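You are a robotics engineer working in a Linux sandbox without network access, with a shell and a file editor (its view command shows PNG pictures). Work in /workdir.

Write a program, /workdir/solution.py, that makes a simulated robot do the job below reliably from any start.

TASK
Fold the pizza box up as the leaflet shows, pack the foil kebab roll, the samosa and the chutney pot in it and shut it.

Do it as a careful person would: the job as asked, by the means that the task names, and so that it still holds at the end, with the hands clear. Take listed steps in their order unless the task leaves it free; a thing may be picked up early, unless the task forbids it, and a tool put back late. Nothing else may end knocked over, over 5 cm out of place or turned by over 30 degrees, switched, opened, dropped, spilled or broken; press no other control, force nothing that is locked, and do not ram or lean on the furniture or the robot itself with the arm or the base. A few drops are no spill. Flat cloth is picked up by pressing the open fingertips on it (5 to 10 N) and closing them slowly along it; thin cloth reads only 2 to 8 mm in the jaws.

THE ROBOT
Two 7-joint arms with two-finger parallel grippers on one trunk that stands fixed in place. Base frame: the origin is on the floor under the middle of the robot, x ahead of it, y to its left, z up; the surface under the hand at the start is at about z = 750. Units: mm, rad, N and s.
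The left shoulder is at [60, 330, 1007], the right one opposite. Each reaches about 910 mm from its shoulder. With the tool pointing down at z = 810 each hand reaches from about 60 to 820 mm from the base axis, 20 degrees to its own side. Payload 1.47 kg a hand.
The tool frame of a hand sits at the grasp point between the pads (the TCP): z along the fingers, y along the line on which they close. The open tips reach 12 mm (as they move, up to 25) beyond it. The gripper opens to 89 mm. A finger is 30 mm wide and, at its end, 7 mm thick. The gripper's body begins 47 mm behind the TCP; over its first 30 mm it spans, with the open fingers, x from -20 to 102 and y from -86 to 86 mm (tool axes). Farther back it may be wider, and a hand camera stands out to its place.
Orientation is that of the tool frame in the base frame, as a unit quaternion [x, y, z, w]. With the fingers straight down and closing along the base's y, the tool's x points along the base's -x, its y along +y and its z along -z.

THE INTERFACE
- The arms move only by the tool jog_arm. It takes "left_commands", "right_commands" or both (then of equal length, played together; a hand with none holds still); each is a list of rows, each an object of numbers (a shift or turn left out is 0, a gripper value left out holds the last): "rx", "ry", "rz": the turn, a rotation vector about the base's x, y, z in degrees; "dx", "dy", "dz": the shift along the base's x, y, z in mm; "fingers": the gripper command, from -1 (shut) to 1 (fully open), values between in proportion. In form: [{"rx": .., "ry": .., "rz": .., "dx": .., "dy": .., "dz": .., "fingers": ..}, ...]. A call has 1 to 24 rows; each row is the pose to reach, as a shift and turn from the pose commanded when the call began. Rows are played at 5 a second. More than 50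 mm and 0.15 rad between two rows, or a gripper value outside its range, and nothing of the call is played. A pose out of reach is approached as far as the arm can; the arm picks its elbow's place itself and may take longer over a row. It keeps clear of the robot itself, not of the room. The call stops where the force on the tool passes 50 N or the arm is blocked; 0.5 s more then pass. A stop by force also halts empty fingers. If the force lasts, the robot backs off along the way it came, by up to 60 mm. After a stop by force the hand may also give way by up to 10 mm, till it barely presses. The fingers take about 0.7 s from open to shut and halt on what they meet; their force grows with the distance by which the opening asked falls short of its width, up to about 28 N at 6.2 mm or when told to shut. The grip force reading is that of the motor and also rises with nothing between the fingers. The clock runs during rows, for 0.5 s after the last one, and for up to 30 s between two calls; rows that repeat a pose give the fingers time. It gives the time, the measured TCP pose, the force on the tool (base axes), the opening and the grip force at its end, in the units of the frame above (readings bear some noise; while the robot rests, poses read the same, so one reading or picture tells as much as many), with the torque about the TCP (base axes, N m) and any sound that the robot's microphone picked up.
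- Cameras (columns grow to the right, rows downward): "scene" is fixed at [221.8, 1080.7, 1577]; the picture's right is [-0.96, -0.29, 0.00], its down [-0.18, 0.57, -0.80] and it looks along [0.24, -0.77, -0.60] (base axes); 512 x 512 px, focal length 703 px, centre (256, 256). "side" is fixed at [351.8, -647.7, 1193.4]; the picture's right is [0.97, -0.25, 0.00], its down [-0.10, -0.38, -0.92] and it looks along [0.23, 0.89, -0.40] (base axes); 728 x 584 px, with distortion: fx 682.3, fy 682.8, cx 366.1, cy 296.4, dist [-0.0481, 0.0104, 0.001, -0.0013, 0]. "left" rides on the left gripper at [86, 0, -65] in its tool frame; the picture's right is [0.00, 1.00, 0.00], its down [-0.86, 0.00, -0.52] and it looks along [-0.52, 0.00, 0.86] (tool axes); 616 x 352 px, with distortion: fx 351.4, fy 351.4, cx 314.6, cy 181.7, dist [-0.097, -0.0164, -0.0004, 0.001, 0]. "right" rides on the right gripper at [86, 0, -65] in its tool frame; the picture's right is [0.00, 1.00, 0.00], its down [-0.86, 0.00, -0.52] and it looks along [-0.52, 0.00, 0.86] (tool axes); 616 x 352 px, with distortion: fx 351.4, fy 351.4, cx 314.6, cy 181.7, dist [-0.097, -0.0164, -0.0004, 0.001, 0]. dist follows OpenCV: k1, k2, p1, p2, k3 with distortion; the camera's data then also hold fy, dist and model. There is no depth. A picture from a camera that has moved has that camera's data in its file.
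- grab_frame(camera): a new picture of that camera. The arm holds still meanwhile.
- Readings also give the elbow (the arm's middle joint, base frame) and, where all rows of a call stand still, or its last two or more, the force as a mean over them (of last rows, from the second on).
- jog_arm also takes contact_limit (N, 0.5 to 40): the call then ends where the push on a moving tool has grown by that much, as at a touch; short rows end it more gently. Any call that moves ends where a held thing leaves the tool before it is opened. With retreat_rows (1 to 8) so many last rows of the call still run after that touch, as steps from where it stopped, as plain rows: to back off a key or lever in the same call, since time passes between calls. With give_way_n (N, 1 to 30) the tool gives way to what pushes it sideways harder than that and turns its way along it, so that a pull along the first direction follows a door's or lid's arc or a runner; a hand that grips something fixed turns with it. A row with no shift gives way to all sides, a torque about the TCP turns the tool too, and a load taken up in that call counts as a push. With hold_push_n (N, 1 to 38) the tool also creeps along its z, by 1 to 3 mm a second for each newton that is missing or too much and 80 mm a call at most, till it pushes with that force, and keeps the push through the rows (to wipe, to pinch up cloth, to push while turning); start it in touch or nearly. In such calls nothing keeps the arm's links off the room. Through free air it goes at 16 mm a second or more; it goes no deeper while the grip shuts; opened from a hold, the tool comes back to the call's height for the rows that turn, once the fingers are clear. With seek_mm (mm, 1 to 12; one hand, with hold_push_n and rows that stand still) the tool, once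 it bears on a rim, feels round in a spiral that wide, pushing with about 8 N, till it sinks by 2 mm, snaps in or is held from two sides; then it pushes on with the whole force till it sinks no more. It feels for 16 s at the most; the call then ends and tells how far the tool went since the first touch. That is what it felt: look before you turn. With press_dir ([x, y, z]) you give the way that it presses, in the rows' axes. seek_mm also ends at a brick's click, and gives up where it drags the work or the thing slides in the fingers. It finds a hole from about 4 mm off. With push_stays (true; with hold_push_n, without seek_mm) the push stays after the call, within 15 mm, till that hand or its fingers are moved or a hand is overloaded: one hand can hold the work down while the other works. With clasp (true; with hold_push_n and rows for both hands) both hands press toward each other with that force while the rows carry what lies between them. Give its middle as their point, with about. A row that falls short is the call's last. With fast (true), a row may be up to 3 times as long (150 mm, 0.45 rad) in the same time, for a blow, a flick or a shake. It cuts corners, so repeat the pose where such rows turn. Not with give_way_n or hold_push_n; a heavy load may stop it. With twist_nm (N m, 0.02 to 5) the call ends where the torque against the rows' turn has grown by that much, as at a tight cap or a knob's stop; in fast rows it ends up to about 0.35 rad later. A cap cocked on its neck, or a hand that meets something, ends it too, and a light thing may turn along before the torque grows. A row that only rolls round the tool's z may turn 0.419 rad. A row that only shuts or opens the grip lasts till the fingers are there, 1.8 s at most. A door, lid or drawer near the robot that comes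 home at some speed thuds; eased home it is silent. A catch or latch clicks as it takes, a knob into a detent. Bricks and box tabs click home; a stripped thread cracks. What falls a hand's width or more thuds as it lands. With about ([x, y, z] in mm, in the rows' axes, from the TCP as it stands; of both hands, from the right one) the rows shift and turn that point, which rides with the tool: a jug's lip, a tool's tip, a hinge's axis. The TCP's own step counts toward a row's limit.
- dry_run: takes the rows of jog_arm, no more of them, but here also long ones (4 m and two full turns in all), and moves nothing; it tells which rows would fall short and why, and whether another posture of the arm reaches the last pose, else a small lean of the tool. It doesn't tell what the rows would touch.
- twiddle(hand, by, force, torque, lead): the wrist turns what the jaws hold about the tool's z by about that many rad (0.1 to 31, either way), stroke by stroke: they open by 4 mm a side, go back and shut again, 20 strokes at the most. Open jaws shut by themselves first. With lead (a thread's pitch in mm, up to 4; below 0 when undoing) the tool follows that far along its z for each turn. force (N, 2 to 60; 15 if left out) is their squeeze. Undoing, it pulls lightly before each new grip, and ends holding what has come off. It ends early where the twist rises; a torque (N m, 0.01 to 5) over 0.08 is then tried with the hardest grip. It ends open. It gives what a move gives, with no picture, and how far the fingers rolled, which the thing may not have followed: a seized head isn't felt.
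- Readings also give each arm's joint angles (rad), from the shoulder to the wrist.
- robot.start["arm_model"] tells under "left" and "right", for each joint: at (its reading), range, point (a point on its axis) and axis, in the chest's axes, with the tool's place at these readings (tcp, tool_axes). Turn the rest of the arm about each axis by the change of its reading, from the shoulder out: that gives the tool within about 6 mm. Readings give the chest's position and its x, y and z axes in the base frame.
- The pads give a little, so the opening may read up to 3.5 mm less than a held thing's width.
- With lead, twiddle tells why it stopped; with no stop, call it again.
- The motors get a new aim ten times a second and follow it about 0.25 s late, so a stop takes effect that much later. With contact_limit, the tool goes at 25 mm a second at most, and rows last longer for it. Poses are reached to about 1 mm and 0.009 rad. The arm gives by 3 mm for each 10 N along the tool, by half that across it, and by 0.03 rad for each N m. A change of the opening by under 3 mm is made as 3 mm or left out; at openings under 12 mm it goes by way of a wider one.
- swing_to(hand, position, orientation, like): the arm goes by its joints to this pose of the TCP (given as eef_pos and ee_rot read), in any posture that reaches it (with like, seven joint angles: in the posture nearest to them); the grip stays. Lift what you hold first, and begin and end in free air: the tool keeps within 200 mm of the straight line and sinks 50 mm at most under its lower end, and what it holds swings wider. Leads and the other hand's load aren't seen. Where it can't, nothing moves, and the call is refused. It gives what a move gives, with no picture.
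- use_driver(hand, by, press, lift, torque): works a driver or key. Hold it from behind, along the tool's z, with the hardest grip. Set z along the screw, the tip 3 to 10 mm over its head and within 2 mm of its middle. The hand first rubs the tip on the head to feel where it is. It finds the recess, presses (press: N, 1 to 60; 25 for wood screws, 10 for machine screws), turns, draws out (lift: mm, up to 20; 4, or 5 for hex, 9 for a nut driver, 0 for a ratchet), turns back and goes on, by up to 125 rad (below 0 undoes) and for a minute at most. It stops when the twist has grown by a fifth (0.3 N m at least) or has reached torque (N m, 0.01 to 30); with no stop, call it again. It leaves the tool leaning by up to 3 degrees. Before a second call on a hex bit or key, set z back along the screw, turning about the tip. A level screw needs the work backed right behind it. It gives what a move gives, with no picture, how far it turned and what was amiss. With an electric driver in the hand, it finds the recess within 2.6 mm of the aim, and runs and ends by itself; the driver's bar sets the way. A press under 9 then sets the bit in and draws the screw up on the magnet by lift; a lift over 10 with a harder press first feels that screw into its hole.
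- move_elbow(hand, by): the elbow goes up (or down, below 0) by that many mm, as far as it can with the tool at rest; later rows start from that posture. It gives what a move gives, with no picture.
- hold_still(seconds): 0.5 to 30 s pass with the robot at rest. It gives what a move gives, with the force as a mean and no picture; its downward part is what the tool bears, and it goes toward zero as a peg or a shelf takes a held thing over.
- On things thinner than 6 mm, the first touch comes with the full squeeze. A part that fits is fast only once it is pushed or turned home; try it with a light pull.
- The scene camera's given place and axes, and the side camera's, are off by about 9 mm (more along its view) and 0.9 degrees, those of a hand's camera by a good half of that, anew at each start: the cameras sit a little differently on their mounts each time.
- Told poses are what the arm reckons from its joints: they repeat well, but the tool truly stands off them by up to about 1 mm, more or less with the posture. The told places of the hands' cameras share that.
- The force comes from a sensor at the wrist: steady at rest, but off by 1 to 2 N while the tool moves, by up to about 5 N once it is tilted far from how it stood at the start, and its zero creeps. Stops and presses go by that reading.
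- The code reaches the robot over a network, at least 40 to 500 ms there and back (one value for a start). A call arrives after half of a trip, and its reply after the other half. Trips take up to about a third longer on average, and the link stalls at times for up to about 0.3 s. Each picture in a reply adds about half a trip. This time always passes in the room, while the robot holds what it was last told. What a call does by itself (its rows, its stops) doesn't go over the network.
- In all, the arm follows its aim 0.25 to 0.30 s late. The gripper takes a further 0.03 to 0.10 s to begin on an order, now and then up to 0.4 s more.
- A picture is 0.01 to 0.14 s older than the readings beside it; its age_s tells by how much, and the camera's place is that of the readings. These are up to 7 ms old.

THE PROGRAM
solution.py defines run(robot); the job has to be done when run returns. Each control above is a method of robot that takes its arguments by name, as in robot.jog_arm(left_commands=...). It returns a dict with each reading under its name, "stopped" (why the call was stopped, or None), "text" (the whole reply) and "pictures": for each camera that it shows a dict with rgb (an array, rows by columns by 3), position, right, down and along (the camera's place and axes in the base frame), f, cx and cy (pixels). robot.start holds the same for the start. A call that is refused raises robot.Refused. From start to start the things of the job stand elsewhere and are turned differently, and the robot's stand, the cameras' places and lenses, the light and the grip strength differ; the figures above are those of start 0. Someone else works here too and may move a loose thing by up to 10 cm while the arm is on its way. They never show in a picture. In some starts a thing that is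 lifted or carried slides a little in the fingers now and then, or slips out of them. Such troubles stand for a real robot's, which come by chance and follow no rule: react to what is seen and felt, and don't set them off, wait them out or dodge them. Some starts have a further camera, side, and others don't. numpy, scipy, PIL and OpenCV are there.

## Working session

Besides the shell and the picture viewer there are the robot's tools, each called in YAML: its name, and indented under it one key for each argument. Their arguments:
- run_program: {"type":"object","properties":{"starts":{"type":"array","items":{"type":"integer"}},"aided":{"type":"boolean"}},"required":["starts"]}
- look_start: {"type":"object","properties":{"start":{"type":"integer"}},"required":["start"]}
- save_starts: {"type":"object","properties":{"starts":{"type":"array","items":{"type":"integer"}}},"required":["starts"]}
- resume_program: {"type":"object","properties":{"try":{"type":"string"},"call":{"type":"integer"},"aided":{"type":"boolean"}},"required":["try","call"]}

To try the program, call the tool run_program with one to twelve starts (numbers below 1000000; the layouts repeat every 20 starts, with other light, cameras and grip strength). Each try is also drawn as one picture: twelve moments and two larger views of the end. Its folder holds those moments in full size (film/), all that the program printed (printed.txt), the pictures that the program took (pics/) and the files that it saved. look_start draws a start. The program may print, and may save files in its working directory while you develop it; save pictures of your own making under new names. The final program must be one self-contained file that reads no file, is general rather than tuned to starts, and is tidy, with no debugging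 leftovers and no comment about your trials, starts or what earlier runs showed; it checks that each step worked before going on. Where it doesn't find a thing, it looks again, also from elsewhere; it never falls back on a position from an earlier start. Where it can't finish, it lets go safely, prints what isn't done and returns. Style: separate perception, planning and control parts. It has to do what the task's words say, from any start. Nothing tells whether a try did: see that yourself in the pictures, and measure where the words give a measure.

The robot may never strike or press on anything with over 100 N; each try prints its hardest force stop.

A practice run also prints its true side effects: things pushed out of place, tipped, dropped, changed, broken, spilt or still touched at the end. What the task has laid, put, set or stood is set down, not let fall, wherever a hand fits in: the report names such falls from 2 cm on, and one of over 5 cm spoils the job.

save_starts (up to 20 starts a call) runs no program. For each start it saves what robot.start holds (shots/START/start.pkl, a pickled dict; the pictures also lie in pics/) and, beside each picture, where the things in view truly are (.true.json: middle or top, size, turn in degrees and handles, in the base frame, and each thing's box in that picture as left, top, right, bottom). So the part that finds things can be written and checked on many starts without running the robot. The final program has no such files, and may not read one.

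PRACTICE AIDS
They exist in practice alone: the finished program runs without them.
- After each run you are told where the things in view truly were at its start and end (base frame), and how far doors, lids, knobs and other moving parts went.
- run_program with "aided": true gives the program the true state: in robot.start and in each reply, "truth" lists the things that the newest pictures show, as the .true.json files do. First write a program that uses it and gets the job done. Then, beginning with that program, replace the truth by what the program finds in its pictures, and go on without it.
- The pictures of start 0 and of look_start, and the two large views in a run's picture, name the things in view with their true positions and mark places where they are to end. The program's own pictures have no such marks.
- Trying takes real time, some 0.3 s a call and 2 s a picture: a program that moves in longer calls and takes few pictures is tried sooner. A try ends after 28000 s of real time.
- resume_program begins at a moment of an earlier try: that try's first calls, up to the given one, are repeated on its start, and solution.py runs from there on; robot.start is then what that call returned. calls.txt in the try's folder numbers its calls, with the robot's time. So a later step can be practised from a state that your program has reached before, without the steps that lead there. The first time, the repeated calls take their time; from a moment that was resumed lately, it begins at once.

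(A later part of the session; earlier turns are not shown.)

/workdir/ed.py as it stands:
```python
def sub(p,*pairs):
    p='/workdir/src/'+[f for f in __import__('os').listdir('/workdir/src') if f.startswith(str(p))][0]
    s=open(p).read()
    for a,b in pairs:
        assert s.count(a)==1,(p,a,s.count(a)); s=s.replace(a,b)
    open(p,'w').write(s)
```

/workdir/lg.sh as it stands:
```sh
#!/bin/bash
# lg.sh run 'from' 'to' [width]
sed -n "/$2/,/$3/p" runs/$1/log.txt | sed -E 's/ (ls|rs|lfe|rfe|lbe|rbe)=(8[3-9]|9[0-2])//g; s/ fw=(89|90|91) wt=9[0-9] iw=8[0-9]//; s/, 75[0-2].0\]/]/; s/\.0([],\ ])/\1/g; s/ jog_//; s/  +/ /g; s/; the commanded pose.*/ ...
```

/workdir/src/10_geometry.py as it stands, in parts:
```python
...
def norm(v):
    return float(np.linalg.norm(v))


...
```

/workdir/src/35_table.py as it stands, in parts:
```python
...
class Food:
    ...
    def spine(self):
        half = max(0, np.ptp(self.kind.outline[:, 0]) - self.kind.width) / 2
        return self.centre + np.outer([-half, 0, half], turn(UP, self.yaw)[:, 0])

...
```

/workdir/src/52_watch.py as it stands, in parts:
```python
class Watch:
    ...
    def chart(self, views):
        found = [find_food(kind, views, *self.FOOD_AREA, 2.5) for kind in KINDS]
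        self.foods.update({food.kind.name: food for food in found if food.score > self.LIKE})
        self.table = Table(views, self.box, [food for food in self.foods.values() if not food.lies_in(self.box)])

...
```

View /workdir/v.png

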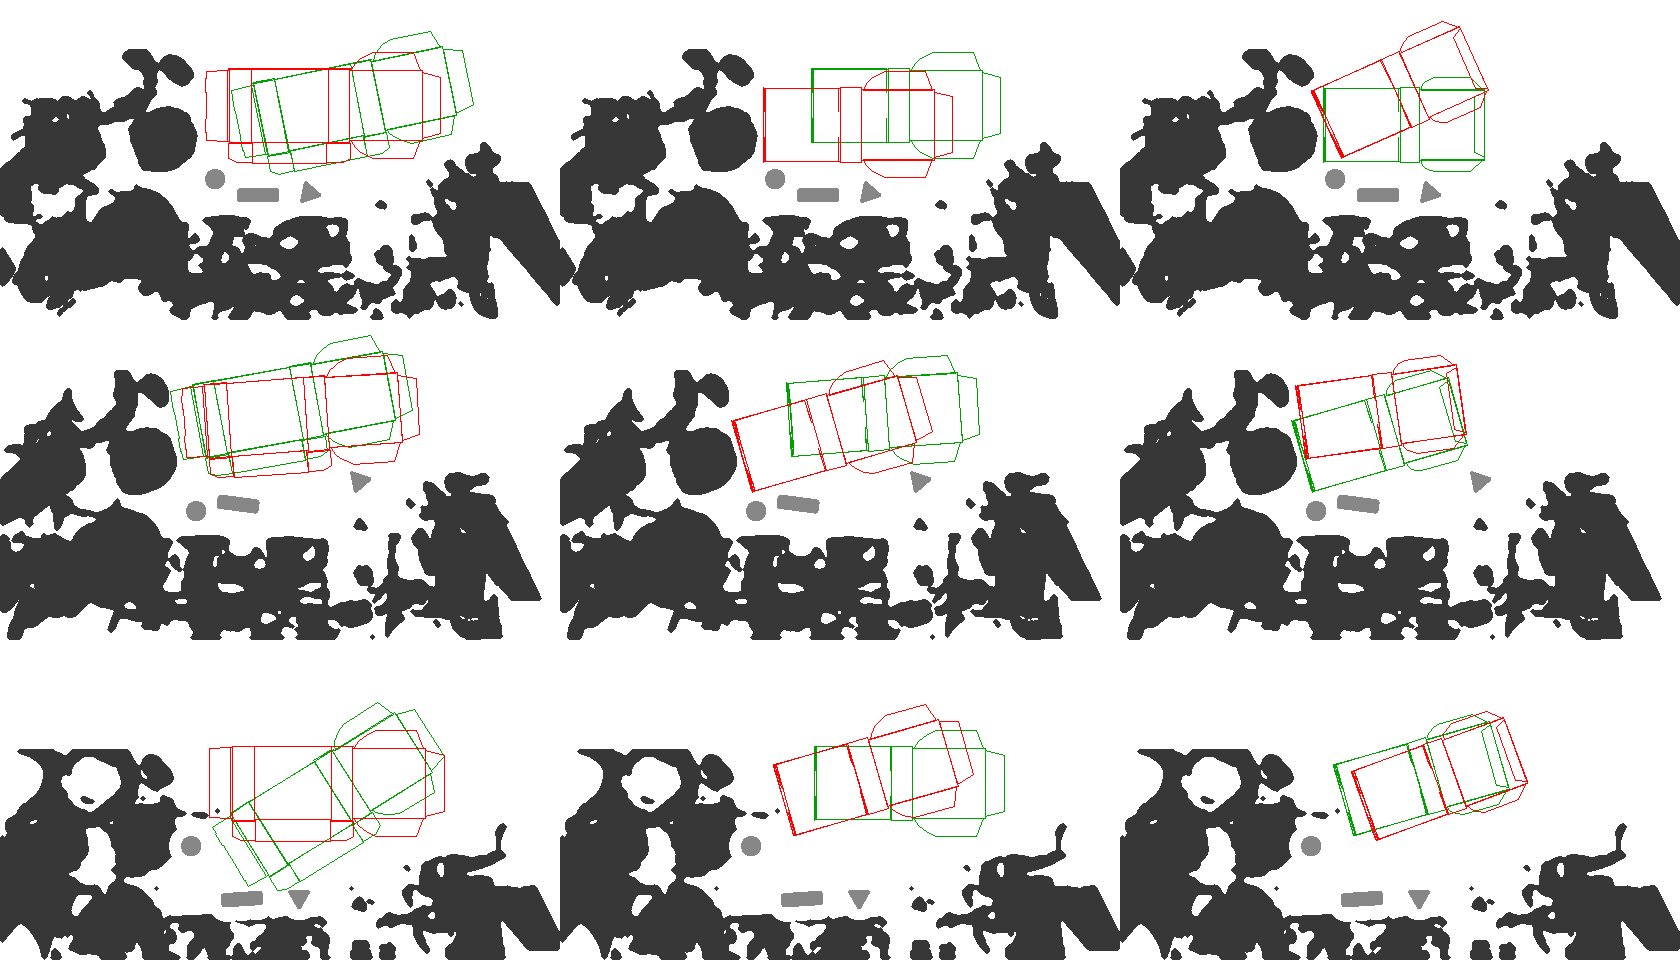

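```bash
cd /workdir && cat src/35_table.py
```

```text
def median_of(layers):
    """The median over charts of several views, in which NaN stands for unseen."""
    return np.ma.median(np.ma.masked_invalid(layers), axis=0).filled(0)


def ramp(values, low, high):
    return np.clip((values - low) / (high - low), 0, 1)


def detail(image, fine, coarse):
    return cv2.GaussianBlur(image, (0, 0), fine) - cv2.GaussianBlur(image, (0, 0), coarse)


class Table:
    """Where the table ends toward the robot, and where things stand on it."""

    def __init__(self, views, box, foods):
        self.chart = chart = Chart((150, -600), (950, 800), 2.5)
        clear = [view.seen * (cv2.dilate(view.silhouette(box), np.ones((13, 13))) == 0) for view in views]
        unseen = np.where([chart.of(view, mask) > 0.99 for view, mask in zip(views, clear)], 0, np.nan)

        def layers(images):
            return np.array([chart.of(view, np.float32(image)) for view, image in zip(views, images)]) + unseen

        warm, green = (median_of(layers([view.colour[..., k] for view in views])) for k in (0, 1))
        tint = cv2.GaussianBlur(np.hypot(warm, green), (0, 0), 1)
        self.edge = self.near_edge(np.where(np.isnan(unseen).all(0), 0, np.where(tint < 0.05, 1, -1)))
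        # What stands up from the table lies elsewhere on its plane in each view; its veins do not.
        patterns = layers([detail(view.light, 1, 4) for view in views])
        parallax = cv2.GaussianBlur(median_of(np.abs(patterns - median_of(patterns))), (0, 0), 2.5)
        taken = ((tint > 0.22) | (parallax > 0.016)) & (chart.xy[..., 0] > self.edge + 20)
        taken = ndimage.binary_opening(taken, iterations=2)
        for food in foods:
            taken &= np.linalg.norm(chart.xy[..., None, :] - food.spine()[:, :2], axis=-1).min(-1) > 55
        self.to_clutter = np.float32(ndimage.distance_transform_edt(~taken) * chart.cell)
        for food in foods:
            taken |= inside(food.outline(), chart.xy)
        self.to_things = np.float32(ndimage.distance_transform_edt(~taken) * chart.cell)

    def near_edge(self, bare):
        """The x at which bare table sets in."""
        share = bare.sum(1) / np.maximum(np.abs(bare).sum(1), 40)
        rise = ndimage.correlate1d(share, np.r_[-np.ones(10), np.ones(10)], mode="nearest")
        return float(self.chart.xy[rise[:len(rise) // 2].argmax(), 0, 0])


def foil_look(chart, view, height):
    """Foil is grey and crinkled: unlike at an edge, its shade changes in every direction."""
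    def blur(image, width):
        return cv2.GaussianBlur(image, (0, 0), width / chart.cell)

    clear = blur(chart.of(view, view.seen, height), 2) > 0.98
    x, y = np.gradient(blur(chart.of(view, view.light, height), 1.2), chart.cell) * clear
    xx, xy, yy = blur(x * x, 4), blur(x * y, 4), blur(y * y, 4)
    least, most = (np.sqrt(np.maximum((xx + yy) / 2 + sign * np.hypot((xx - yy) / 2, xy), 1e-9)) for sign in (-1, 1))
    tint = np.linalg.norm(blur(chart.of(view, view.colour, height), 2), axis=2)
    crinkled = ramp(least, 0.004, 0.016) * ramp(least / ndimage.maximum_filter(least, int(50 / chart.cell)), 0.1, 0.4)
    return crinkled * ramp(least / most, 0.2, 0.4) * ramp(tint, 0.26, 0.16)


def pastry_look(chart, view, height):
    warm, green = chart.of(view, view.colour, height).transpose(2, 0, 1)
    return ramp(warm, 0.66, 0.84) * ramp(green, 0.1, 0.2)


def pot_look(chart, view, height):
    warm, green = chart.of(view, view.colour, height).transpose(2, 0, 1)
    return ramp(green - 0.5 * np.abs(warm), 0.06, 0.13) * ramp(warm, -0.15, -0.05)


def rounded(corners, radius):
    """The outline of a polygon grown by a radius."""
    rim = np.array([corner + radius * vec(cos(a), sin(a), 0) for corner in corners for a in range(0, 360, 15)])
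    return rim[cv2.convexHull(np.float32(rim[:, :2]), returnPoints=False)[:, 0]]


@dataclass
class Kind:
    """A sort of food. It is gripped along its own y, where it has the given width."""
    name: str
    outline: np.ndarray
    width: float
    period: float       # the turn after which it looks the same
    grip_step: float    # the turn between two ways to grip it
    look: object
    look_height: float
    holds: tuple        # the openings at which the jaws may hold it, the gentlest first
    berth: tuple        # its place in the box

    @property
    def wide(self):
        """The opening with which the jaws come down on it."""
        return self.width + 22

    @property
    def grip(self):
        return self.holds[0]


FOOD_HEIGHT = 29.0
KINDS = (
    Kind("foil kebab roll", rounded(block((-44, 44), (-9, 9), [0]), 9), width=36, period=180, grip_step=180,
         look=foil_look, look_height=24, holds=(30.5,), berth=(38, 20)),
    Kind("samosa", rounded([(-22, -12.7, 0), (22, -12.7, 0), (0, 25.4, 0)], 5.5), width=49, period=120, grip_step=60,
         look=pastry_look, look_height=14, holds=(45.8, 42.7), berth=(-35, 45)),
    Kind("chutney pot", rounded([(0, 0, 0)], 25.5), width=51, period=15, grip_step=30,
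         look=pot_look, look_height=26, holds=(46,), berth=(-35, -25)),
)


@dataclass
class Food:
    kind: Kind
    centre: np.ndarray
    yaw: float
    score: float = 1.0

    def outline(self):
        return self.centre + self.kind.outline @ turn(UP, self.yaw).T

    def cloud(self):
        rim = along_outline(self.outline(), 6)[0]
        return np.vstack([rim, (rim + self.centre) / 2]) + UP * FOOD_HEIGHT

    def spine(self):
        half = max(0, np.ptp(self.kind.outline[:, 0]) - self.kind.width) / 2
        return self.centre + np.outer([-half, 0, half], turn(UP, self.yaw)[:, 0])

    def lies_in(self, box):
        """Whether it is inside the box, and leaves the lid's wings and flap room to enter."""
        x, y, _ = box.local(self.outline()).T
        return np.abs(x).max() < 81 and -70 < y.min() and y.max() < 92


def find_food(kind, views, low, high, cell, table=None):
    """The place between two corners that looks most like the food, with bare surroundings.

    Of several views, three have to agree for a full score. A table's clutter is left out.
    """
    margin = 76
    chart = Chart(np.subtract(low, margin), np.add(high, margin), cell)
    seen = [chart.of(view, cv2.erode(view.seen, np.ones((5, 5))), kind.look_height) for view in views]
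    look = sum(kind.look(chart, view, kind.look_height) * mask for view, mask in zip(views, seen))
    look = np.float32(look / np.maximum(sum(seen), min(len(views), 3)))
    if table:
        look *= table.chart.read(table.to_clutter, chart.xy) > 0
    reach = int(margin / cell) - 1
    best = Food(kind, vec(0, 0, TABLE), 0, -1)
    for yaw in np.arange(0, kind.period, 15 if kind.period <= 15 else 1.5 * cell):
        body = np.zeros((2 * reach + 1,) * 2, np.uint8)
        corners = (kind.outline @ turn(UP, yaw).T)[:, 1::-1] / cell + reach
        cv2.fillConvexPoly(body, np.int32(np.round(corners * 8)), 1, shift=3)
        away = ndimage.distance_transform_edt(body == 0) * cell
        ring = (away > 2) & (away < 14)
        score = cv2.matchTemplate(look, np.float32(body / body.sum() - ring / ring.sum()), cv2.TM_CCORR)
        if score.max() > best.score:
            row, column = np.unravel_index(score.argmax(), score.shape)
            best = Food(kind, vec(*chart.xy[row + reach, column + reach], TABLE), float(yaw), float(score.max()))
    return best
```

```bash
cd /workdir && python3 - <<'EOF'
from ed import sub
sub('35',("""            taken &= np.linalg.norm(chart.xy[..., None, :] - food.spine()[:, :2], axis=-1).min(-1) > 55
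""","""            taken &= np.linalg.norm(chart.xy[..., None, :] - food.spine()[:, :2], axis=-1).min(-1) > 55
        patches = ndimage.label(taken)[0]
        taken &= np.bincount(patches.ravel())[patches] * chart.cell ** 2 > 250
"""))
EOF
cat mkx.py; sed -n 1,60p <(./lg.sh 078_start56 'pack the foil' 'zzz' 200 | head -60)
```

```text
import sys
open('solution.py','w').write('''
import numpy as np
from scipy.spatial.transform import Rotation
def run(robot):
    PLAN=%s; hand='right'; rng=np.random.default_rng(%s)
    R=Rotation.from_quat(robot.start[hand+'_ee_rot']).as_matrix(); y=R[:,1]*[1,1,0]; off=0
    def go(g,d=0):
        rows=[dict(dx=float(y[0]*d),dy=float(y[1]*d),fingers=2*a/88.8-1) for a in np.atleast_1d(g)]
        if len(rows)>1:
            for i,row in enumerate(rows): row['dz']=0.02*((len(rows)-1-i)%%2); row['rz']=0.05*((len(rows)-1-i)%%2)
        return robot.jog_arm(**{hand+'_commands':rows})
    low=0
    for steps,n in PLAN:
        out=[]; G=[]
        for i in range(n):
            new=rng.uniform(-1.5,1.5); go(steps[0],new-off); off=new; t=''; t0=None
            for g in steps[1:]:
                t0=r['t'] if t0 else None
                r=go(g); t+='!' if r['stopped'] else ''
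            a=f"{r[hand+'_finger_gap']}/{r[hand+'_gripper_force']}"; f=r[hand+'_gripper_force']
            r=robot.hold_still(seconds=0.5); G.append((r[hand+'_finger_gap'],r[hand+'_gripper_force']))
            if t or f>6 or G[-1][1]<1.9: out.append(f"{i}:{t}{a}>{G[-1][0]}/{G[-1][1]}")
            low=low+1 if G[-1][1]<1.9 else 0
            if low>2: break
        print(steps,len(G),np.percentile(G,[5,50,95],axis=0).T.round(1).tolist(),' '.join(out[-22:]),len(out))
        if low>2: break
    go(50)
'''%(sys.argv[1],sys.argv[2] if len(sys.argv)>2 else 0))
STEP pack the foil kebab roll call 451 cpu 19
 # 452 782.3 r [423.2 -84.9 939.9] F[ 0.5 -0.2 -0.2] g0.0/19.9 [[437, -108] 1 bw=26 l=-1 lf=100 llw=46 rlw=50]
 # 453 784 swin r [ 330.2 -269.9 1080.1] F[0.3 0.1 0.3] g0.0/19.9 [[437, -108] 1 bw=26 l=-1 lf=100 llw=46 rlw=50]
 # 454 785.7 swin l [ 346.8 -109.6 943.7] F[0.1 0.1 0.4] g0.0/19.7 [[437, -108] 1 bw=26 l=-1 lf=100 llw=46 rlw=50]
FIT 51 q=0.94 err -1.1 0.8 -0.2 rlw=53/50 lf=95/99.6 llw=48/46 bw=27/26.5 l=-0/-0.8
 # 456 787.3 l [ 347.1 -109.3 943.7] F[ 0. 0. -0.1] g36.0/0 [[437, -108] 1 bw=26 l=-1 lf=100 llw=46 rlw=50]
 # 457 788.6 l [ 343.9 -108.2 883.7] F[-0.1 -0.3 0.1] g36.0/0.1 [[437, -108] 1 bw=26 l=-1 lf=100 llw=46 rlw=50]
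 # 458 791.6 l [ 344.6 -108.4 825.9] F[-0.1 -0.3 0.1] g36.0/0 [[437, -108] 1 bw=26 l=-1 lf=100 llw=46 rlw=50]
 # 459 794.8 l [ 344.5 -108.3 794.1] F[ 0.2 -0.1 0.4] g36.0/0.1 [[437, -108] 1 bw=26 l=-1 lf=100 llw=46 rlw=50]
 # 460 796.1 l [ 344.6 -108.3 794.1] F[ 0.3 -0.3 0.4] g2.8/24.6 [[437, -108] 1 bw=26 l=-1 lf=100 llw=46 rlw=50]
 # 461 799 l [323.5 -56.8 794.2] F[ 0.5 -1.2 1.6] g2.8/24.3 [[415, -45] 8 bw=26 l=-1 lf=100 llw=46 rlw=50]
 # 462 800.3 l [323.1 -56.3 793.9] F[-0.1 -0.3 0.1] g30.1/0.1 [[415, -45] 8 bw=26 l=-1 lf=100 llw=46 rlw=50]
 # 463 801.7 l [323.2 -56.7 944.7] F[ 0.1 -0.7 -0.1] g30.1/0 [[415, -45] 8 bw=26 l=-1 lf=100 llw=46 rlw=50]
 # 464 803 l [322.9 -57. 943.5] F[-0.2 -0.3 -0.3] g0.0/22.6 [[415, -45] 8 bw=26 l=-1 lf=100 llw=46 rlw=50]
FIT 52 q=0.94 err -0.8 0.3 0 rlw=53/50 lf=95/99.6 llw=48/46 bw=26/26.4 l=0/-0.8
 # 466 806 swin l [ 330.7 330.1 1080.1] F[0.5 0.1 0.1] g0.0/22.6 [[415, -45] 8 bw=26 l=-1 lf=100 llw=46 rlw=50]
 # 467 809 swin r [668.5 -3.1 930.7] F[ 0.4 -0.1 0.2] g0.0/20.7 [[415, -45] 8 bw=26 l=-1 lf=100 llw=46 rlw=50]
FOOD 53 foil kebab roll s=0.70 [684. 1.] 79 ([684, -3, 764], 77, 0)
 # 469 811 r [668.7 0.8 836. ] F[ 0.2 -0.3 0.1] g57.7/0.1 [[415, -45] 8 bw=26 l=-1 lf=100 llw=46 rlw=50]
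FOOD 54 foil kebab roll s=0.66 [683.5 -2.5] 79 ([684, -3, 764], 77, 0)
 # 471 812.3 r [668.5 -2.9 836.5] F[ 0.4 -0.1 0.2] g57.7/0 [[415, -45] 8 bw=26 l=-1 lf=100 llw=46 rlw=50]
 # 472 815 r [679. -2.6 787.7] F[ 0.4 -0.3 0.4] g57.7/0 [[415, -45] 8 bw=26 l=-1 lf=100 llw=46 rlw=50]
 # 473 816.4 r [680. -3.1 783.3] F[0.4 0. 0.2] g40.9/0.1 [[415, -45] 8 bw=26 l=-1 lf=100 llw=46 rlw=50]
 # 474 818 r [679.7 -2.8 782.3] F[ 0. -0.2 0.1] g30.4/1.1 [[415, -45] 8 bw=26 l=-1 lf=100 llw=46 rlw=50] stopped in row 1 (right hand): the held thing left the tool
 # 475 818.8 r [679.6 -2.8 782.4] F[ 0.1 -0.2 0.4] g30.4/1 [[415, -45] 8 bw=26 l=-1 lf=100 llw=46 rlw=50]
 # 476 820.1 r [678.9 -2.9 797. ] F[ 0.2 -0.2 -0.7] g30.4/0.9 [[415, -45] 8 bw=26 l=-1 lf=100 llw=46 rlw=50]
 # 477 821.3 r [676.7 -2.9 856.8] F[ 0.1 -0.4 0. ] g30.1/0 [[415, -45] 8 bw=26 l=-1 lf=100 llw=46 rlw=50]
SETBACK the foil kebab roll is not in the fingers line [2149, 1949, 1985, 2172, 1658, 1648, 1631] ['logged', 'pack', 'transfer', 'carry_along', 'carry_along', 'carry', 'tighten']
 # 478 822.4 r [676.8 -2.9 857.3] F[ 0.3 -0.3 0. ] g44.0/0 [[415, -45] 8 bw=26 l=-1 lf=100 llw=46 rlw=50]
 # 479 823.8 r [676.2 -2.5 941. ] F[ 0. -0.3 0.1] g44.0/0 [[415, -45] 8 bw=26 l=-1 lf=100 llw=46 rlw=50]
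 # 480 826.7 swin r [ 329.8 -269.9 1079.5] F[0.5 0.1 0.1] g44.0/0.1 [[415, -45] 8 bw=26 l=-1 lf=100 llw=46 rlw=50]
 # 481 827.9 l [ 330.6 330.2 1079.9] F[0.1 0.1 0.2] g0.0/22.4 r [ 329.9 -269.8 1080.3] F[ 0.2 -0.1 0.3] g0.0/22.6 [[415, -45] 8 bw=26 l=-1 lf=100 llw=46 rlw=50]
 # 482 830.5 swin l [ 310.3 229.7 1120.3] F[-0.2 0.1 0. ] g0.0/22.7 [[415, -45] 8 bw=26 l=-1 lf=100 llw=46 rlw=50]
 # 483 833 swin r [ 310.1 -189.7 1119.9] F[ 0.4 -0.3 0.1] g0.0/22.6 [[415, -45] 8 bw=26 l=-1 lf=100 llw=46 rlw=50]
 # 486 836.9 swin l [ 641.1 200. 1089.4] F[ 0.3 -0.2 0.2] g0.0/22.9 [[415, -45] 8 bw=26 l=-1 lf=100 llw=46 rlw=50]
 # 487 840.1 swin r [ 640.4 -110.1 1090.2] F[ 0.5 -0.1 0. ] g0.0/22.4 [[415, -45] 8 bw=26 l=-1 lf=100 llw=46 rlw=50]
 # 490 842.7 swin l [ 521. 330.3 1089.6] F[ 0. 0. -0.2] g0.0/22.9 [[415, -45] 8 bw=26 l=-1 lf=100 llw=46 rlw=50]
 # 491 844.9 swin r [ 519.4 -230.5 1089.4] F[ 0.4 -0.4 -0.1] g0.0/22.9 [[415, -45] 8 bw=26 l=-1 lf=100 llw=46 rlw=50]
FIT 60 q=0.98 err -0.7 0.5 0 rlw=52/50 lf=98/99.6 llw=48/46 bw=25/26.4 l=0/-0.9
FIT 60 q=0.96 err -0.6 0.3 0 rlw=52/50 lf=123/99.6 llw=48/46 bw=25/26.4 l=0/-0.9
FOOD 60 foil kebab roll s=0.58 [681.5 -28.5] 68 ([683, -27, 764], 66, 0)
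FOOD 60 samosa s=0.79 [639. 249.] 38 ([639, 243, 764], 158, 0)
FOOD 60 chutney pot s=0.87 [ 696.5 -126. ] 0 ([695, -126, 764], -148, 0)
 # 494 850.2 swin l [ 330.8 330.2 1079.4] F[ 0.2 -0.3 0.1] g0.0/22.7 [[415, -45] 8 bw=26 l=-1 lf=100 llw=46 rlw=50]
 # 495 852.2 swin r [666.2 -28.1 930.4] F[ 0.4 -0.2 0.3] g0.0/22.8 [[415, -45] 8 bw=26 l=-1 lf=100 llw=46 rlw=50]
FOOD 61 foil kebab roll s=0.65 [680. -28.5] 70 ([683, -27, 764], 66, 0)
 # 497 854 r [665.3 -28.9 837.2] F[ 0.2 -0.2 0.2] g58.0/0 [[415, -45] 8 bw=26 l=-1 lf=100 llw=46 rlw=50]
FOOD 62 foil kebab roll s=0.70 [681. -29.] 63 ([683, -27, 764], 66, 0)
 # 499 855.3 r [665.4 -29.6 836.5] F[ 0.3 -0.2 0.2] g58.0/0.1 [[415, -45] 8 bw=26 l=-1 lf=100 llw=46 rlw=50]
 # 500 858 r [676.1 -28.9 787.9] F[ 0.2 -0.2 0.2] g58.0/0.1 [[415, -45] 8 bw=26 l=-1 lf=100 llw=46 rlw=50]
 # 501 859.4 r [677.3 -29.3 784. ] F[ 0.3 -0.3 0.3] g40.0/0 [[415, -45] 8 bw=26 l=-1 lf=100 llw=46 rlw=50]
 # 502 860.4 r [677.3 -29.3 784.2] F[ 0.4 -0.1 0.6] g30.4/1.4 [[415, -45] 8 bw=26 l=-1 lf=100 llw=46 rlw=50]
 # 503 861.5 r [676.7 -29.7 798.6] F[ 0.6 -0.2 -0.6] g30.7/1.6 [[415, -45] 8 bw=26 l=-1 lf=100 llw=46 rlw=50] stopped in row 3 (right hand): the held thing left the tool
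 # 504 862.6 hold [[415, -45] 8 bw=26 l=-1 lf=100 llw=46 rlw=50]
 # 505 863.5 r [676.5 -28.4 798.1] F[ 0.7 -0.3 0.6] g30.4/1.3 [[415, -45] 8 bw=26 l=-1 lf=100 llw=46 rlw=50]
 # 506 864.7 r [674. -29.2 856.2] F[ 0.3 -0.4 -0.1] g30.1/0.1 [[415, -45] 8 bw=26 l=-1 lf=100 llw=46 rlw=50]
SETBACK the foil kebab roll is not in the fingers line [2149, 1949, 1985, 2168, 1658, 1648, 1631] ['logged', 'pack', 'transfer', 'carry_along', 'carry_along', 'carry', 'tighten']
 # 507 865.8 r [674. -29.2 857.1] F[ 0.4 -0.3 0.1] g44.0/0.1 [[415, -45] 8 bw=26 l=-1 lf=100 llw=46 rlw=50]
 # 508 867 r [673.4 -28.3 939.1] F[ 0.3 -0.3 -0.1] g44.0/0 [[415, -45] 8 bw=26 l=-1 lf=100 llw=46 rlw=50]
 # 509 869.6 swin r [ 329.4 -270. 1080. ] F[ 0.2 -0.3 0.3] g44.0/0.1 [[415, -45] 8 bw=26 l=-1 lf=100 llw=46 rlw=50]
```

```bash
cd /workdir && cat t23.py; ls runs | sed 's/_start.*//' | uniq -c | tail -32 | tr '\n' ';'; python3 t23.py 063 064 071 075 078 2>&1 | grep -i "foil\|roll" | cut -c1-220
```

```text
import re,glob,sys
for food in ('foil','samosa','chutney'):
  print(food)
  for d in sorted(sum((glob.glob(f'runs/{r}_start*') for r in sys.argv[1:]),[])):
    L=open(d+'/log.txt').read()
    m=re.search(r'STEP pack the %s.*?\n(DONE|FAILED)'%food,L,re.S)
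    if not m: continue
    out=[]; on=False
    for l in m[0].split('\n'):
        if l.startswith('SETBACK'): out.append('||'); on=False
        k=re.search(r'(jog_|hold) (\w) \[\s*\S+\s+\S+\s+([\d.]+)\s*\] F\[(.*?)\] g([\d.]+)/([\d.]+)',l)
        if not k: continue
        z,g,s=float(k[3]),float(k[5]),float(k[6])
        if z<790 and g>15 and (on or g<{'foil':45,'samosa':60,'chutney':62}[food]) : on=True
        if on and g>15:
            t=f"{g:.0f}/{s:.1f}"+('^' if z>800 else '')+('!' if 'left the' in l else '')
            out.append(t)
    print(d[5:8],d[14:],' '.join(out[:17]))
      1 056;      3 057;      2 058;      4 059;      1 060;      1 061;      1 062;     10 063;     12 064;      1 065;      1 066;      1 067;      1 068;      1 069;      1 070;     12 071;      1 072;      1 073;      1 074;     12 075;      1 076;      1 077;      8 078;      1 079;      1 080;      1 081;      1 082;      1 083;      1 084;      1 085;      1 086;      1 087;foil
```

```bash
cd /workdir && for r in 079 080 081 082 083 084 085 086; do for d in runs/${r}_*; do echo "== $d"; cut -c1-700 $d/printed.txt | head -8; done; done; ls runs/078_start56
```

```text
== runs/079_start56
30.4 1.6
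30.4 1.2
30.4 1.5
[{'name': 'foil kebab roll', 'centre': [683.0, -2.0, 766.0], 'size': [105.0, 36.0, 28.0], 'yaw': 79.0, 'tilt': 10, 'foot_top_z': [749.0, 783.0]}]
== runs/080_start56
(41, 33.5) 33.2/1.8 33.5/1.2 32.9/1.8 !34.1/1.8 34.1/0.8 33.2/0.3 33.5/0.5 33.5/0.3 31.9/0.5 33.5/0.2 33.5/0.5 31.9/1.1 33.2/1.1 33.5/0.6
(41, 32.5) !30.4/1.9 32.5/0.4 32.9/0.6 30.7/1.0 31.3/1.9 32.5/0.4 32.5/0.7 32.9/0.9 31.9/0.6 31.3/0.9 32.5/0.1 32.9/0.4 32.9/0.5 30.7/0.9
(41, 31.5) !31.9/1.3 30.7/0.0 30.1/1.1 32.5/0.5 31.6/1.0 31.6/0.3 30.4/1.5 31.6/0.5 31.6/0.5 !31.3/1.4 30.1/1.0 30.4/0.8 31.6/0.5 31.9/1.1
(41, 30.5) 29.1/1.6 30.4/0.1 30.4/1.0 30.7/0.6 30.1/1.2 30.4/0.7 !31.3/1.7 29.1/1.5 30.4/1.3 30.4/0.2 30.7/0.4 29.4/0.7 30.7/0.5 !29.4/1.0
(41, 33.5) 33.5/0.6 33.5/1.4 33.5/0.6
== runs/081_start56
(41, 38, 34.9, 31.8) !31.6/2.6 31.6/2.6 !31.6/2.5 !31.6/2.9 31.9/2.6 31.9/2.6 31.6/3.2 31.6/2.3 31.6/2.8 !32.9/2.1 31.6/3.5 !31.6/2.1 32.5/4.4 !31.9/2.7 !30.7/3.0 !31.3/2.2 32.5/3.9 31.9/2.5 31.3/2.7 32.5/3.1 32.5/3.1 !31.3/2.8 31.9/2.9 !31.3/2.3 32.5/3.4 31.6/3.8 !32.9/1.4 31.6/2.0 30.1/0.9 !32.5/1.7 32.5/0.8 30.7/0.4 31.3/0.5 31.9/1.7 30.4/1.3 31.9/1.8 !30.7/1.4 31.3/0.3 31.3/2.2 31.9/1.9
== runs/082_start56
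[683.9, -2.3, 778.5] [0.4, -0.2, 0.2]
(41, 38, 34.9, 31.8) !31.9/0.6 30.4/1.5 31.9/0.6 30.4/1.5 31.9/0.5 30.4/1.5 31.6/1.1 31.9/0.7 30.4/1.4 31.9/0.9 30.4/1.2 31.9/0.9 31.9/0.4 30.4/1.6 31.6/1.2 31.9/0.7 30.7/1.3 31.9/0.5 30.4/1.2 31.9/0.6 30.4/1.2 31.9/0.7 30.4/1.5 31.9/0.7 !32.5/1.2 31.6/0.3 31.9/0.6 32.5/0.1 32.5/0.3 31.6/0.8 32.5/0.7 32.5/0.4 31.6/0.2 31.9/1.4 32.5/0.2 32.5/1.5 31.6/1.1 31.9/0.7 32.5/0.5 32.5/0.7
(41, 31.5) 31.6/0.8 31.9/0.4 32.5/0.2 31.6/0.5 31.9/0.9 30.1/1.6 32.5/0.4 31.6/0.7 31.9/0.2 32.5/0.8 31.6/0.6 31.9/1.2 31.9/0.2 31.6/0.7 31.6/0.7 31.9/0.6 30.1/1.8 31.6/0.7 31.6/0.6 31.9/1.0 32.5/0.6 31.6/0.7 31.9/0.8 31.9/0.6 31.6/1.1 31.6/0.4 31.9/0.7 32.5/0.6 31.6/0.4 31.9/0.8
== runs/083_start56
(50, 30.5) 21 [[30.1, 31.3, 31.6], [0.9, 3.0, 4.3]] 12:!32.5/9.5>30.1/4.6 18:!30.4/1.0>30.4/0.9 19:30.7/0.7>30.7/1.1 20:29.4/2.1>29.4/0.9 4
== runs/084_start56
(41, array([39. , 38.5, 38. , 37.5, 37. , 36.5, 36. , 35.5, 35. , 34.5, 34. ,
       33.5, 33. , 32.5, 32. , 31.5, 31. ])) 5 [[29.4, 31.9, 31.9], [1.0, 1.8, 2.4]] 2:31.9/1.1>31.9/1.8 3:30.7/1.0>30.7/0.8 4:29.1/1.4>29.1/1.6 3
== runs/085_start56
1 before [41.2] dt [0.8 1.4 1.5] end {31.3: 40} fmax 0.2 later {31.3: 40}
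2 before [41.2] dt [1.2 1.3 1.5] end {31.3: 40} fmax 0.2 later {31.3: 40}
3 before [40.9 41.2] dt [1.4 1.5 1.9] end {30.7: 32, 31.3: 8} fmax 0.2 later {30.7: 32, 31.3: 8}
5 before [40.9] dt [1.8  1.85 2.1 ] end {30.7: 40} fmax 0.2 later {30.7: 40}
1.1:30.7 1.1:30.7 1.1:30.7 1.2:30.7 1.0:30.7 1.0:30.7 1.0:30.7 1.1:30.7 1.1:30.7 1.1:30.7 1.0:30.7 1.0:30.7 1.0:30.7 1.1:30.7 1.1:30.7 1.0:30.7 1.1:30.7 1.1:30.7 1.0:30.7 1.0:30.7 1.1:30.7 1.1:30.7 1.1:30.7 1.1:30.7 1.0:30.7 1.0:30.7 1.1:30.7 1.0:30.7 1.2:30.7 1.1:30.7 1.0:30.7 1.1:30.7 1.1:30.7 1.0:30.7 1.1:30.7 1.0:30.7 1.0:30.7 1.1:30.7 1.1:30.7 1.1:30.7 1.0:30.7 1.0:30.7 1.0:30.7 1.1:30.7 1.1:30.7 1.1:30.7 1.1:30.7 1.1:30.7 1.0:30.7 1.1:30.7 1.1:30.7 1.0:30.7 1.0:30.7 1.1:30.7 1.1:30.7 1.1:30.7 1.0:30.7 1.0:30.7 1.1:30.7 1.1:30.7
== runs/086_start56
gap 34
   z806.3 F[0.0, -0.1, 0.2] g33.5/0.1
   z802.2 F[0.2, -0.4, 0.1] g33.5/0.2
   z798.3 F[0.2, -0.3, 1.6] g33.5/0.4
   z794.4 F[0.0, -1.1, 3.3] g34.1/0.6
   z793.0 F[-1.3, -1.6, 7.1] g34.4/1.7
   z790.2 F[-2.6, -1.8, 9.7] g34.7/3.1
  up z794.6 F[0.2, 0.0, 0.0] g33.5/0.1 [([686.0, -3.0, 762.0], 0)]
calls.txt
dev.pkl
film
film.png
log.txt
pics
printed.txt
solution.py
```

```bash
cd /workdir && cat > mkx.py <<'EOF'
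import sys
open('solution.py','w').write('''
import numpy as np
from scipy.spatial.transform import Rotation
def run(robot):
    PLAN=%s; hand='right'; rng=np.random.default_rng(%s); PRE=%s
    R=Rotation.from_quat(robot.start[hand+'_ee_rot']).as_matrix(); y=R[:,1]*[1,1,0]; off=0
    if PRE:
        for rows in PRE: r=robot.jog_arm(**{hand+'_commands':rows})
        print(r[hand+'_eef_pos'],r[hand+'_ft_force'])
    def go(g,d=0):
        rows=[dict(dx=float(y[0]*d),dy=float(y[1]*d),fingers=2*a/88.8-1) for a in np.atleast_1d(g)]
        return robot.jog_arm(**{hand+'_commands':rows})
    low=0
    for steps,n in PLAN:
        out=[]; G=[]
        for i in range(n):
            new=rng.uniform(-1,1); r=go(steps[0],new-off); off=new; t=''
            for g in steps[1:]:
                t0=r['t']; r=go(g); t+='!' if r['stopped'] else ''
            g,f=r[hand+'_finger_gap'],r[hand+'_gripper_force']; G.append((g,f))
            weak=f<0.6*(34.3-g)
            if t or f>6 or weak: out.append(f"{i}:{t}{g}/{f}({r['t']-t0:.1f})")
            low=low+1 if weak else 0
            if low>2: break
        print(steps,len(G),np.percentile(G,[5,25,50,75,95],axis=0).T.round(1).tolist(),' '.join(out[-22:]),len(out))
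        if low>2: break
    go(50)
'''%(sys.argv[1],sys.argv[2] if len(sys.argv)>2 else 0,sys.argv[3] if len(sys.argv)>3 else None))
EOF
python3 mkx.py '[((41,30.5),200)]' 1
```

```text
(no output)
```

resume_program:
  try: "078_start56"
  call: 473
  aided: true

```text
start 56: the program ran to its end; ended at 825 s after 7 calls; force stops 0; side effects: kebab roll broken; picture: runs/088_start56/film.png
truly, at the start (base frame, mm): pizza box middle [477.0, -36.0, 751.0], turned 24.0 degrees; foil kebab roll middle [684.0, -3.0, 764.0], turned 77.0 degrees; pizza box inside top [476.0, -35.0, 753.0], turned 24.0 degrees; samosa middle [639.0, 243.0, 764.0], turned 158.0 degrees; chutney pot middle [695.0, -126.0, 764.0], turned -148.0 degrees; tumbler middle [630.0, 395.0, 796.0], turned -90.0 degrees; pizza box right lid wing middle [477.0, 231.0, 751.0], turned to 0.0 degrees (shut 90.0, open 0.0); pizza box right back ear middle [536.0, 124.0, 751.0], turned to 0.0 degrees (shut 90.0, open 0.0); pizza box left front ear middle [418.0, -196.0, 751.0], turned to -0.0 degrees (shut 90.0, open 0.0); toothpick holder middle [379.0, -261.0, 764.0], turned -46.0 degrees; mug middle [765.0, 375.0, 797.0], turned 110.0 degrees; holder cap middle [354.0, -284.0, 764.0], turned -49.0 degrees; pizza box front wall middle [527.0, -149.0, 751.0], turned to -0.0 degrees (shut 90.0, open 0.0); pizza box wall top middle [539.0, -176.0, 751.0], turned to -0.0 degrees (shut 90.0, open 0.0); pizza box left side middle [369.0, -84.0, 751.0], turned to 0.0 degrees (shut 90.0, open 0.0); pizza box inner wall middle [550.0, -203.0, 751.0], turned to -0.0 degrees (shut 90.0, open 0.0)
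truly, at the end (base frame, mm): pizza box middle [415.0, -45.0, 751.0], turned 8.0 degrees; foil kebab roll middle [684.0, -1.0, 764.0], turned 79.0 degrees; pizza box inside top [415.0, -43.0, 753.0], turned 8.0 degrees; samosa middle [639.0, 243.0, 764.0], turned 158.0 degrees; chutney pot middle [695.0, -126.0, 764.0], turned -148.0 degrees; box leaflet middle [839.0, -35.0, 878.0], turned -90.0 degrees; pizza box right side middle [505.0, -32.0, 778.0], turned to 89.9 degrees (shut 90.0, open 0.0); pizza box right back ear middle [463.0, 59.0, 778.0], turned to 85.5 degrees (shut 90.0, open 0.0); pizza box lid flap middle [374.0, 249.0, 872.0], turned to 99.6 degrees (shut 90.0, open 0.0); pizza box right lid wing middle [483.0, 190.0, 830.0], turned to 50.0 degrees (shut 90.0, open 0.0); pizza box inner wall middle [427.0, -134.0, 778.0], turned to 86.0 degrees (shut 90.0, open 0.0); pizza box wall top middle [428.0, -137.0, 804.0], turned to 93.2 degrees (shut 90.0, open 0.0); pizza box front wall middle [428.0, -141.0, 778.0], turned to 89.5 degrees (shut 90.0, open 0.0); pizza box back wall middle [398.0, 75.0, 763.0], turned to 26.4 degrees (shut 90.0, open 0.0); pizza box left lid wing middle [283.0, 163.0, 830.0], turned to 46.0 degrees (shut 90.0, open 0.0); pizza box lid middle [383.0, 180.0, 814.0], turned to -0.9 degrees (shut 90.0, open 0.0)
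truly, parts that move: pizza box right lid wing turns from 90 (shut) to 0 (open) degrees: 0 at the start, 0 to 50 on the way, 50 at the end; pizza box right back ear turns from 90 (shut) to 0 (open) degrees: 0 at the start, 0 to 85.5 on the way, 85.5 at the end; pizza box left front ear turns from 90 (shut) to 0 (open) degrees: -0 at the start, -0 to -0 on the way, -0 at the end; pizza box front wall turns from 90 (shut) to 0 (open) degrees: -0 at the start, -0 to 89.5 on the way, 89.5 at the end; pizza box wall top turns from 90 (shut) to 0 (open) degrees: -0 at the start, -0 to 93.2 on the way, 93.2 at the end; pizza box left side turns from 90 (shut) to 0 (open) degrees: 0 at the start, 0 to 0 on the way, 0 at the end; pizza box inner wall turns from 90 (shut) to 0 (open) degrees: -0 at the start, -0 to 86 on the way, 86 at the end; pizza box right side turns from 90 (shut) to 0 (open) degrees: 89.9 at the start, 89.9 to 89.9 on the way, 89.9 at the end
(41, 30.5) 3 [[29.2, 29.8, 30.4, 30.6, 30.7], [1.0, 1.0, 1.1, 1.5, 1.8]] 0:!30.4/1.1(1.6) 1:30.7/1.0(1.1) 2:29.1/1.9(1.2) 3
```

```bash
cd /workdir && python3 mkx.py '[((41,30.5),200)]' 3
```

```text
(no output)
```

resume_program:
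  try: "078_start56"
  call: 473
  aided: true

```text
start 56: the program ran to its end; ended at 827 s after 9 calls; force stops 0; side effects: kebab roll broken; picture: runs/089_start56/film.png
truly, at the start (base frame, mm): pizza box middle [477.0, -36.0, 751.0], turned 24.0 degrees; foil kebab roll middle [684.0, -3.0, 764.0], turned 77.0 degrees; pizza box inside top [476.0, -35.0, 753.0], turned 24.0 degrees; samosa middle [639.0, 243.0, 764.0], turned 158.0 degrees; chutney pot middle [695.0, -126.0, 764.0], turned -148.0 degrees; tumbler middle [630.0, 395.0, 796.0], turned -90.0 degrees; pizza box right lid wing middle [477.0, 231.0, 751.0], turned to 0.0 degrees (shut 90.0, open 0.0); pizza box right back ear middle [536.0, 124.0, 751.0], turned to 0.0 degrees (shut 90.0, open 0.0); pizza box left front ear middle [418.0, -196.0, 751.0], turned to -0.0 degrees (shut 90.0, open 0.0); toothpick holder middle [379.0, -261.0, 764.0], turned -46.0 degrees; mug middle [765.0, 375.0, 797.0], turned 110.0 degrees; holder cap middle [354.0, -284.0, 764.0], turned -49.0 degrees; pizza box front wall middle [527.0, -149.0, 751.0], turned to -0.0 degrees (shut 90.0, open 0.0); pizza box wall top middle [539.0, -176.0, 751.0], turned to -0.0 degrees (shut 90.0, open 0.0); pizza box left side middle [369.0, -84.0, 751.0], turned to 0.0 degrees (shut 90.0, open 0.0); pizza box inner wall middle [550.0, -203.0, 751.0], turned to -0.0 degrees (shut 90.0, open 0.0)
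truly, at the end (base frame, mm): pizza box middle [415.0, -45.0, 751.0], turned 8.0 degrees; foil kebab roll middle [685.0, -2.0, 764.0], turned 79.0 degrees; pizza box inside top [415.0, -43.0, 753.0], turned 8.0 degrees; samosa middle [639.0, 243.0, 764.0], turned 158.0 degrees; chutney pot middle [695.0, -126.0, 764.0], turned -148.0 degrees; box leaflet middle [839.0, -35.0, 878.0], turned -90.0 degrees; pizza box right side middle [505.0, -32.0, 778.0], turned to 89.9 degrees (shut 90.0, open 0.0); pizza box right back ear middle [463.0, 59.0, 778.0], turned to 85.5 degrees (shut 90.0, open 0.0); pizza box lid flap middle [374.0, 249.0, 872.0], turned to 99.6 degrees (shut 90.0, open 0.0); pizza box right lid wing middle [483.0, 190.0, 830.0], turned to 50.0 degrees (shut 90.0, open 0.0); pizza box inner wall middle [427.0, -134.0, 778.0], turned to 86.0 degrees (shut 90.0, open 0.0); pizza box wall top middle [428.0, -137.0, 804.0], turned to 93.2 degrees (shut 90.0, open 0.0); pizza box front wall middle [428.0, -141.0, 778.0], turned to 89.5 degrees (shut 90.0, open 0.0); pizza box back wall middle [398.0, 75.0, 763.0], turned to 26.4 degrees (shut 90.0, open 0.0); pizza box left lid wing middle [283.0, 163.0, 830.0], turned to 46.0 degrees (shut 90.0, open 0.0); pizza box lid middle [383.0, 180.0, 814.0], turned to -0.9 degrees (shut 90.0, open 0.0)
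truly, parts that move: pizza box right lid wing turns from 90 (shut) to 0 (open) degrees: 0 at the start, 0 to 50 on the way, 50 at the end; pizza box right back ear turns from 90 (shut) to 0 (open) degrees: 0 at the start, 0 to 85.5 on the way, 85.5 at the end; pizza box left front ear turns from 90 (shut) to 0 (open) degrees: -0 at the start, -0 to -0 on the way, -0 at the end; pizza box front wall turns from 90 (shut) to 0 (open) degrees: -0 at the start, -0 to 89.5 on the way, 89.5 at the end; pizza box wall top turns from 90 (shut) to 0 (open) degrees: -0 at the start, -0 to 93.2 on the way, 93.2 at the end; pizza box left side turns from 90 (shut) to 0 (open) degrees: 0 at the start, 0 to 0 on the way, 0 at the end; pizza box inner wall turns from 90 (shut) to 0 (open) degrees: -0 at the start, -0 to 86 on the way, 86 at the end; pizza box right side turns from 90 (shut) to 0 (open) degrees: 89.9 at the start, 89.9 to 89.9 on the way, 89.9 at the end
(41, 30.5) 4 [[29.2, 29.8, 30.2, 30.5, 30.7], [0.3, 0.6, 1.4, 2.6, 4.1]] 1:!29.1/1.9(1.9) 2:30.4/0.2(1.0) 3:30.7/0.8(1.0) 3
```

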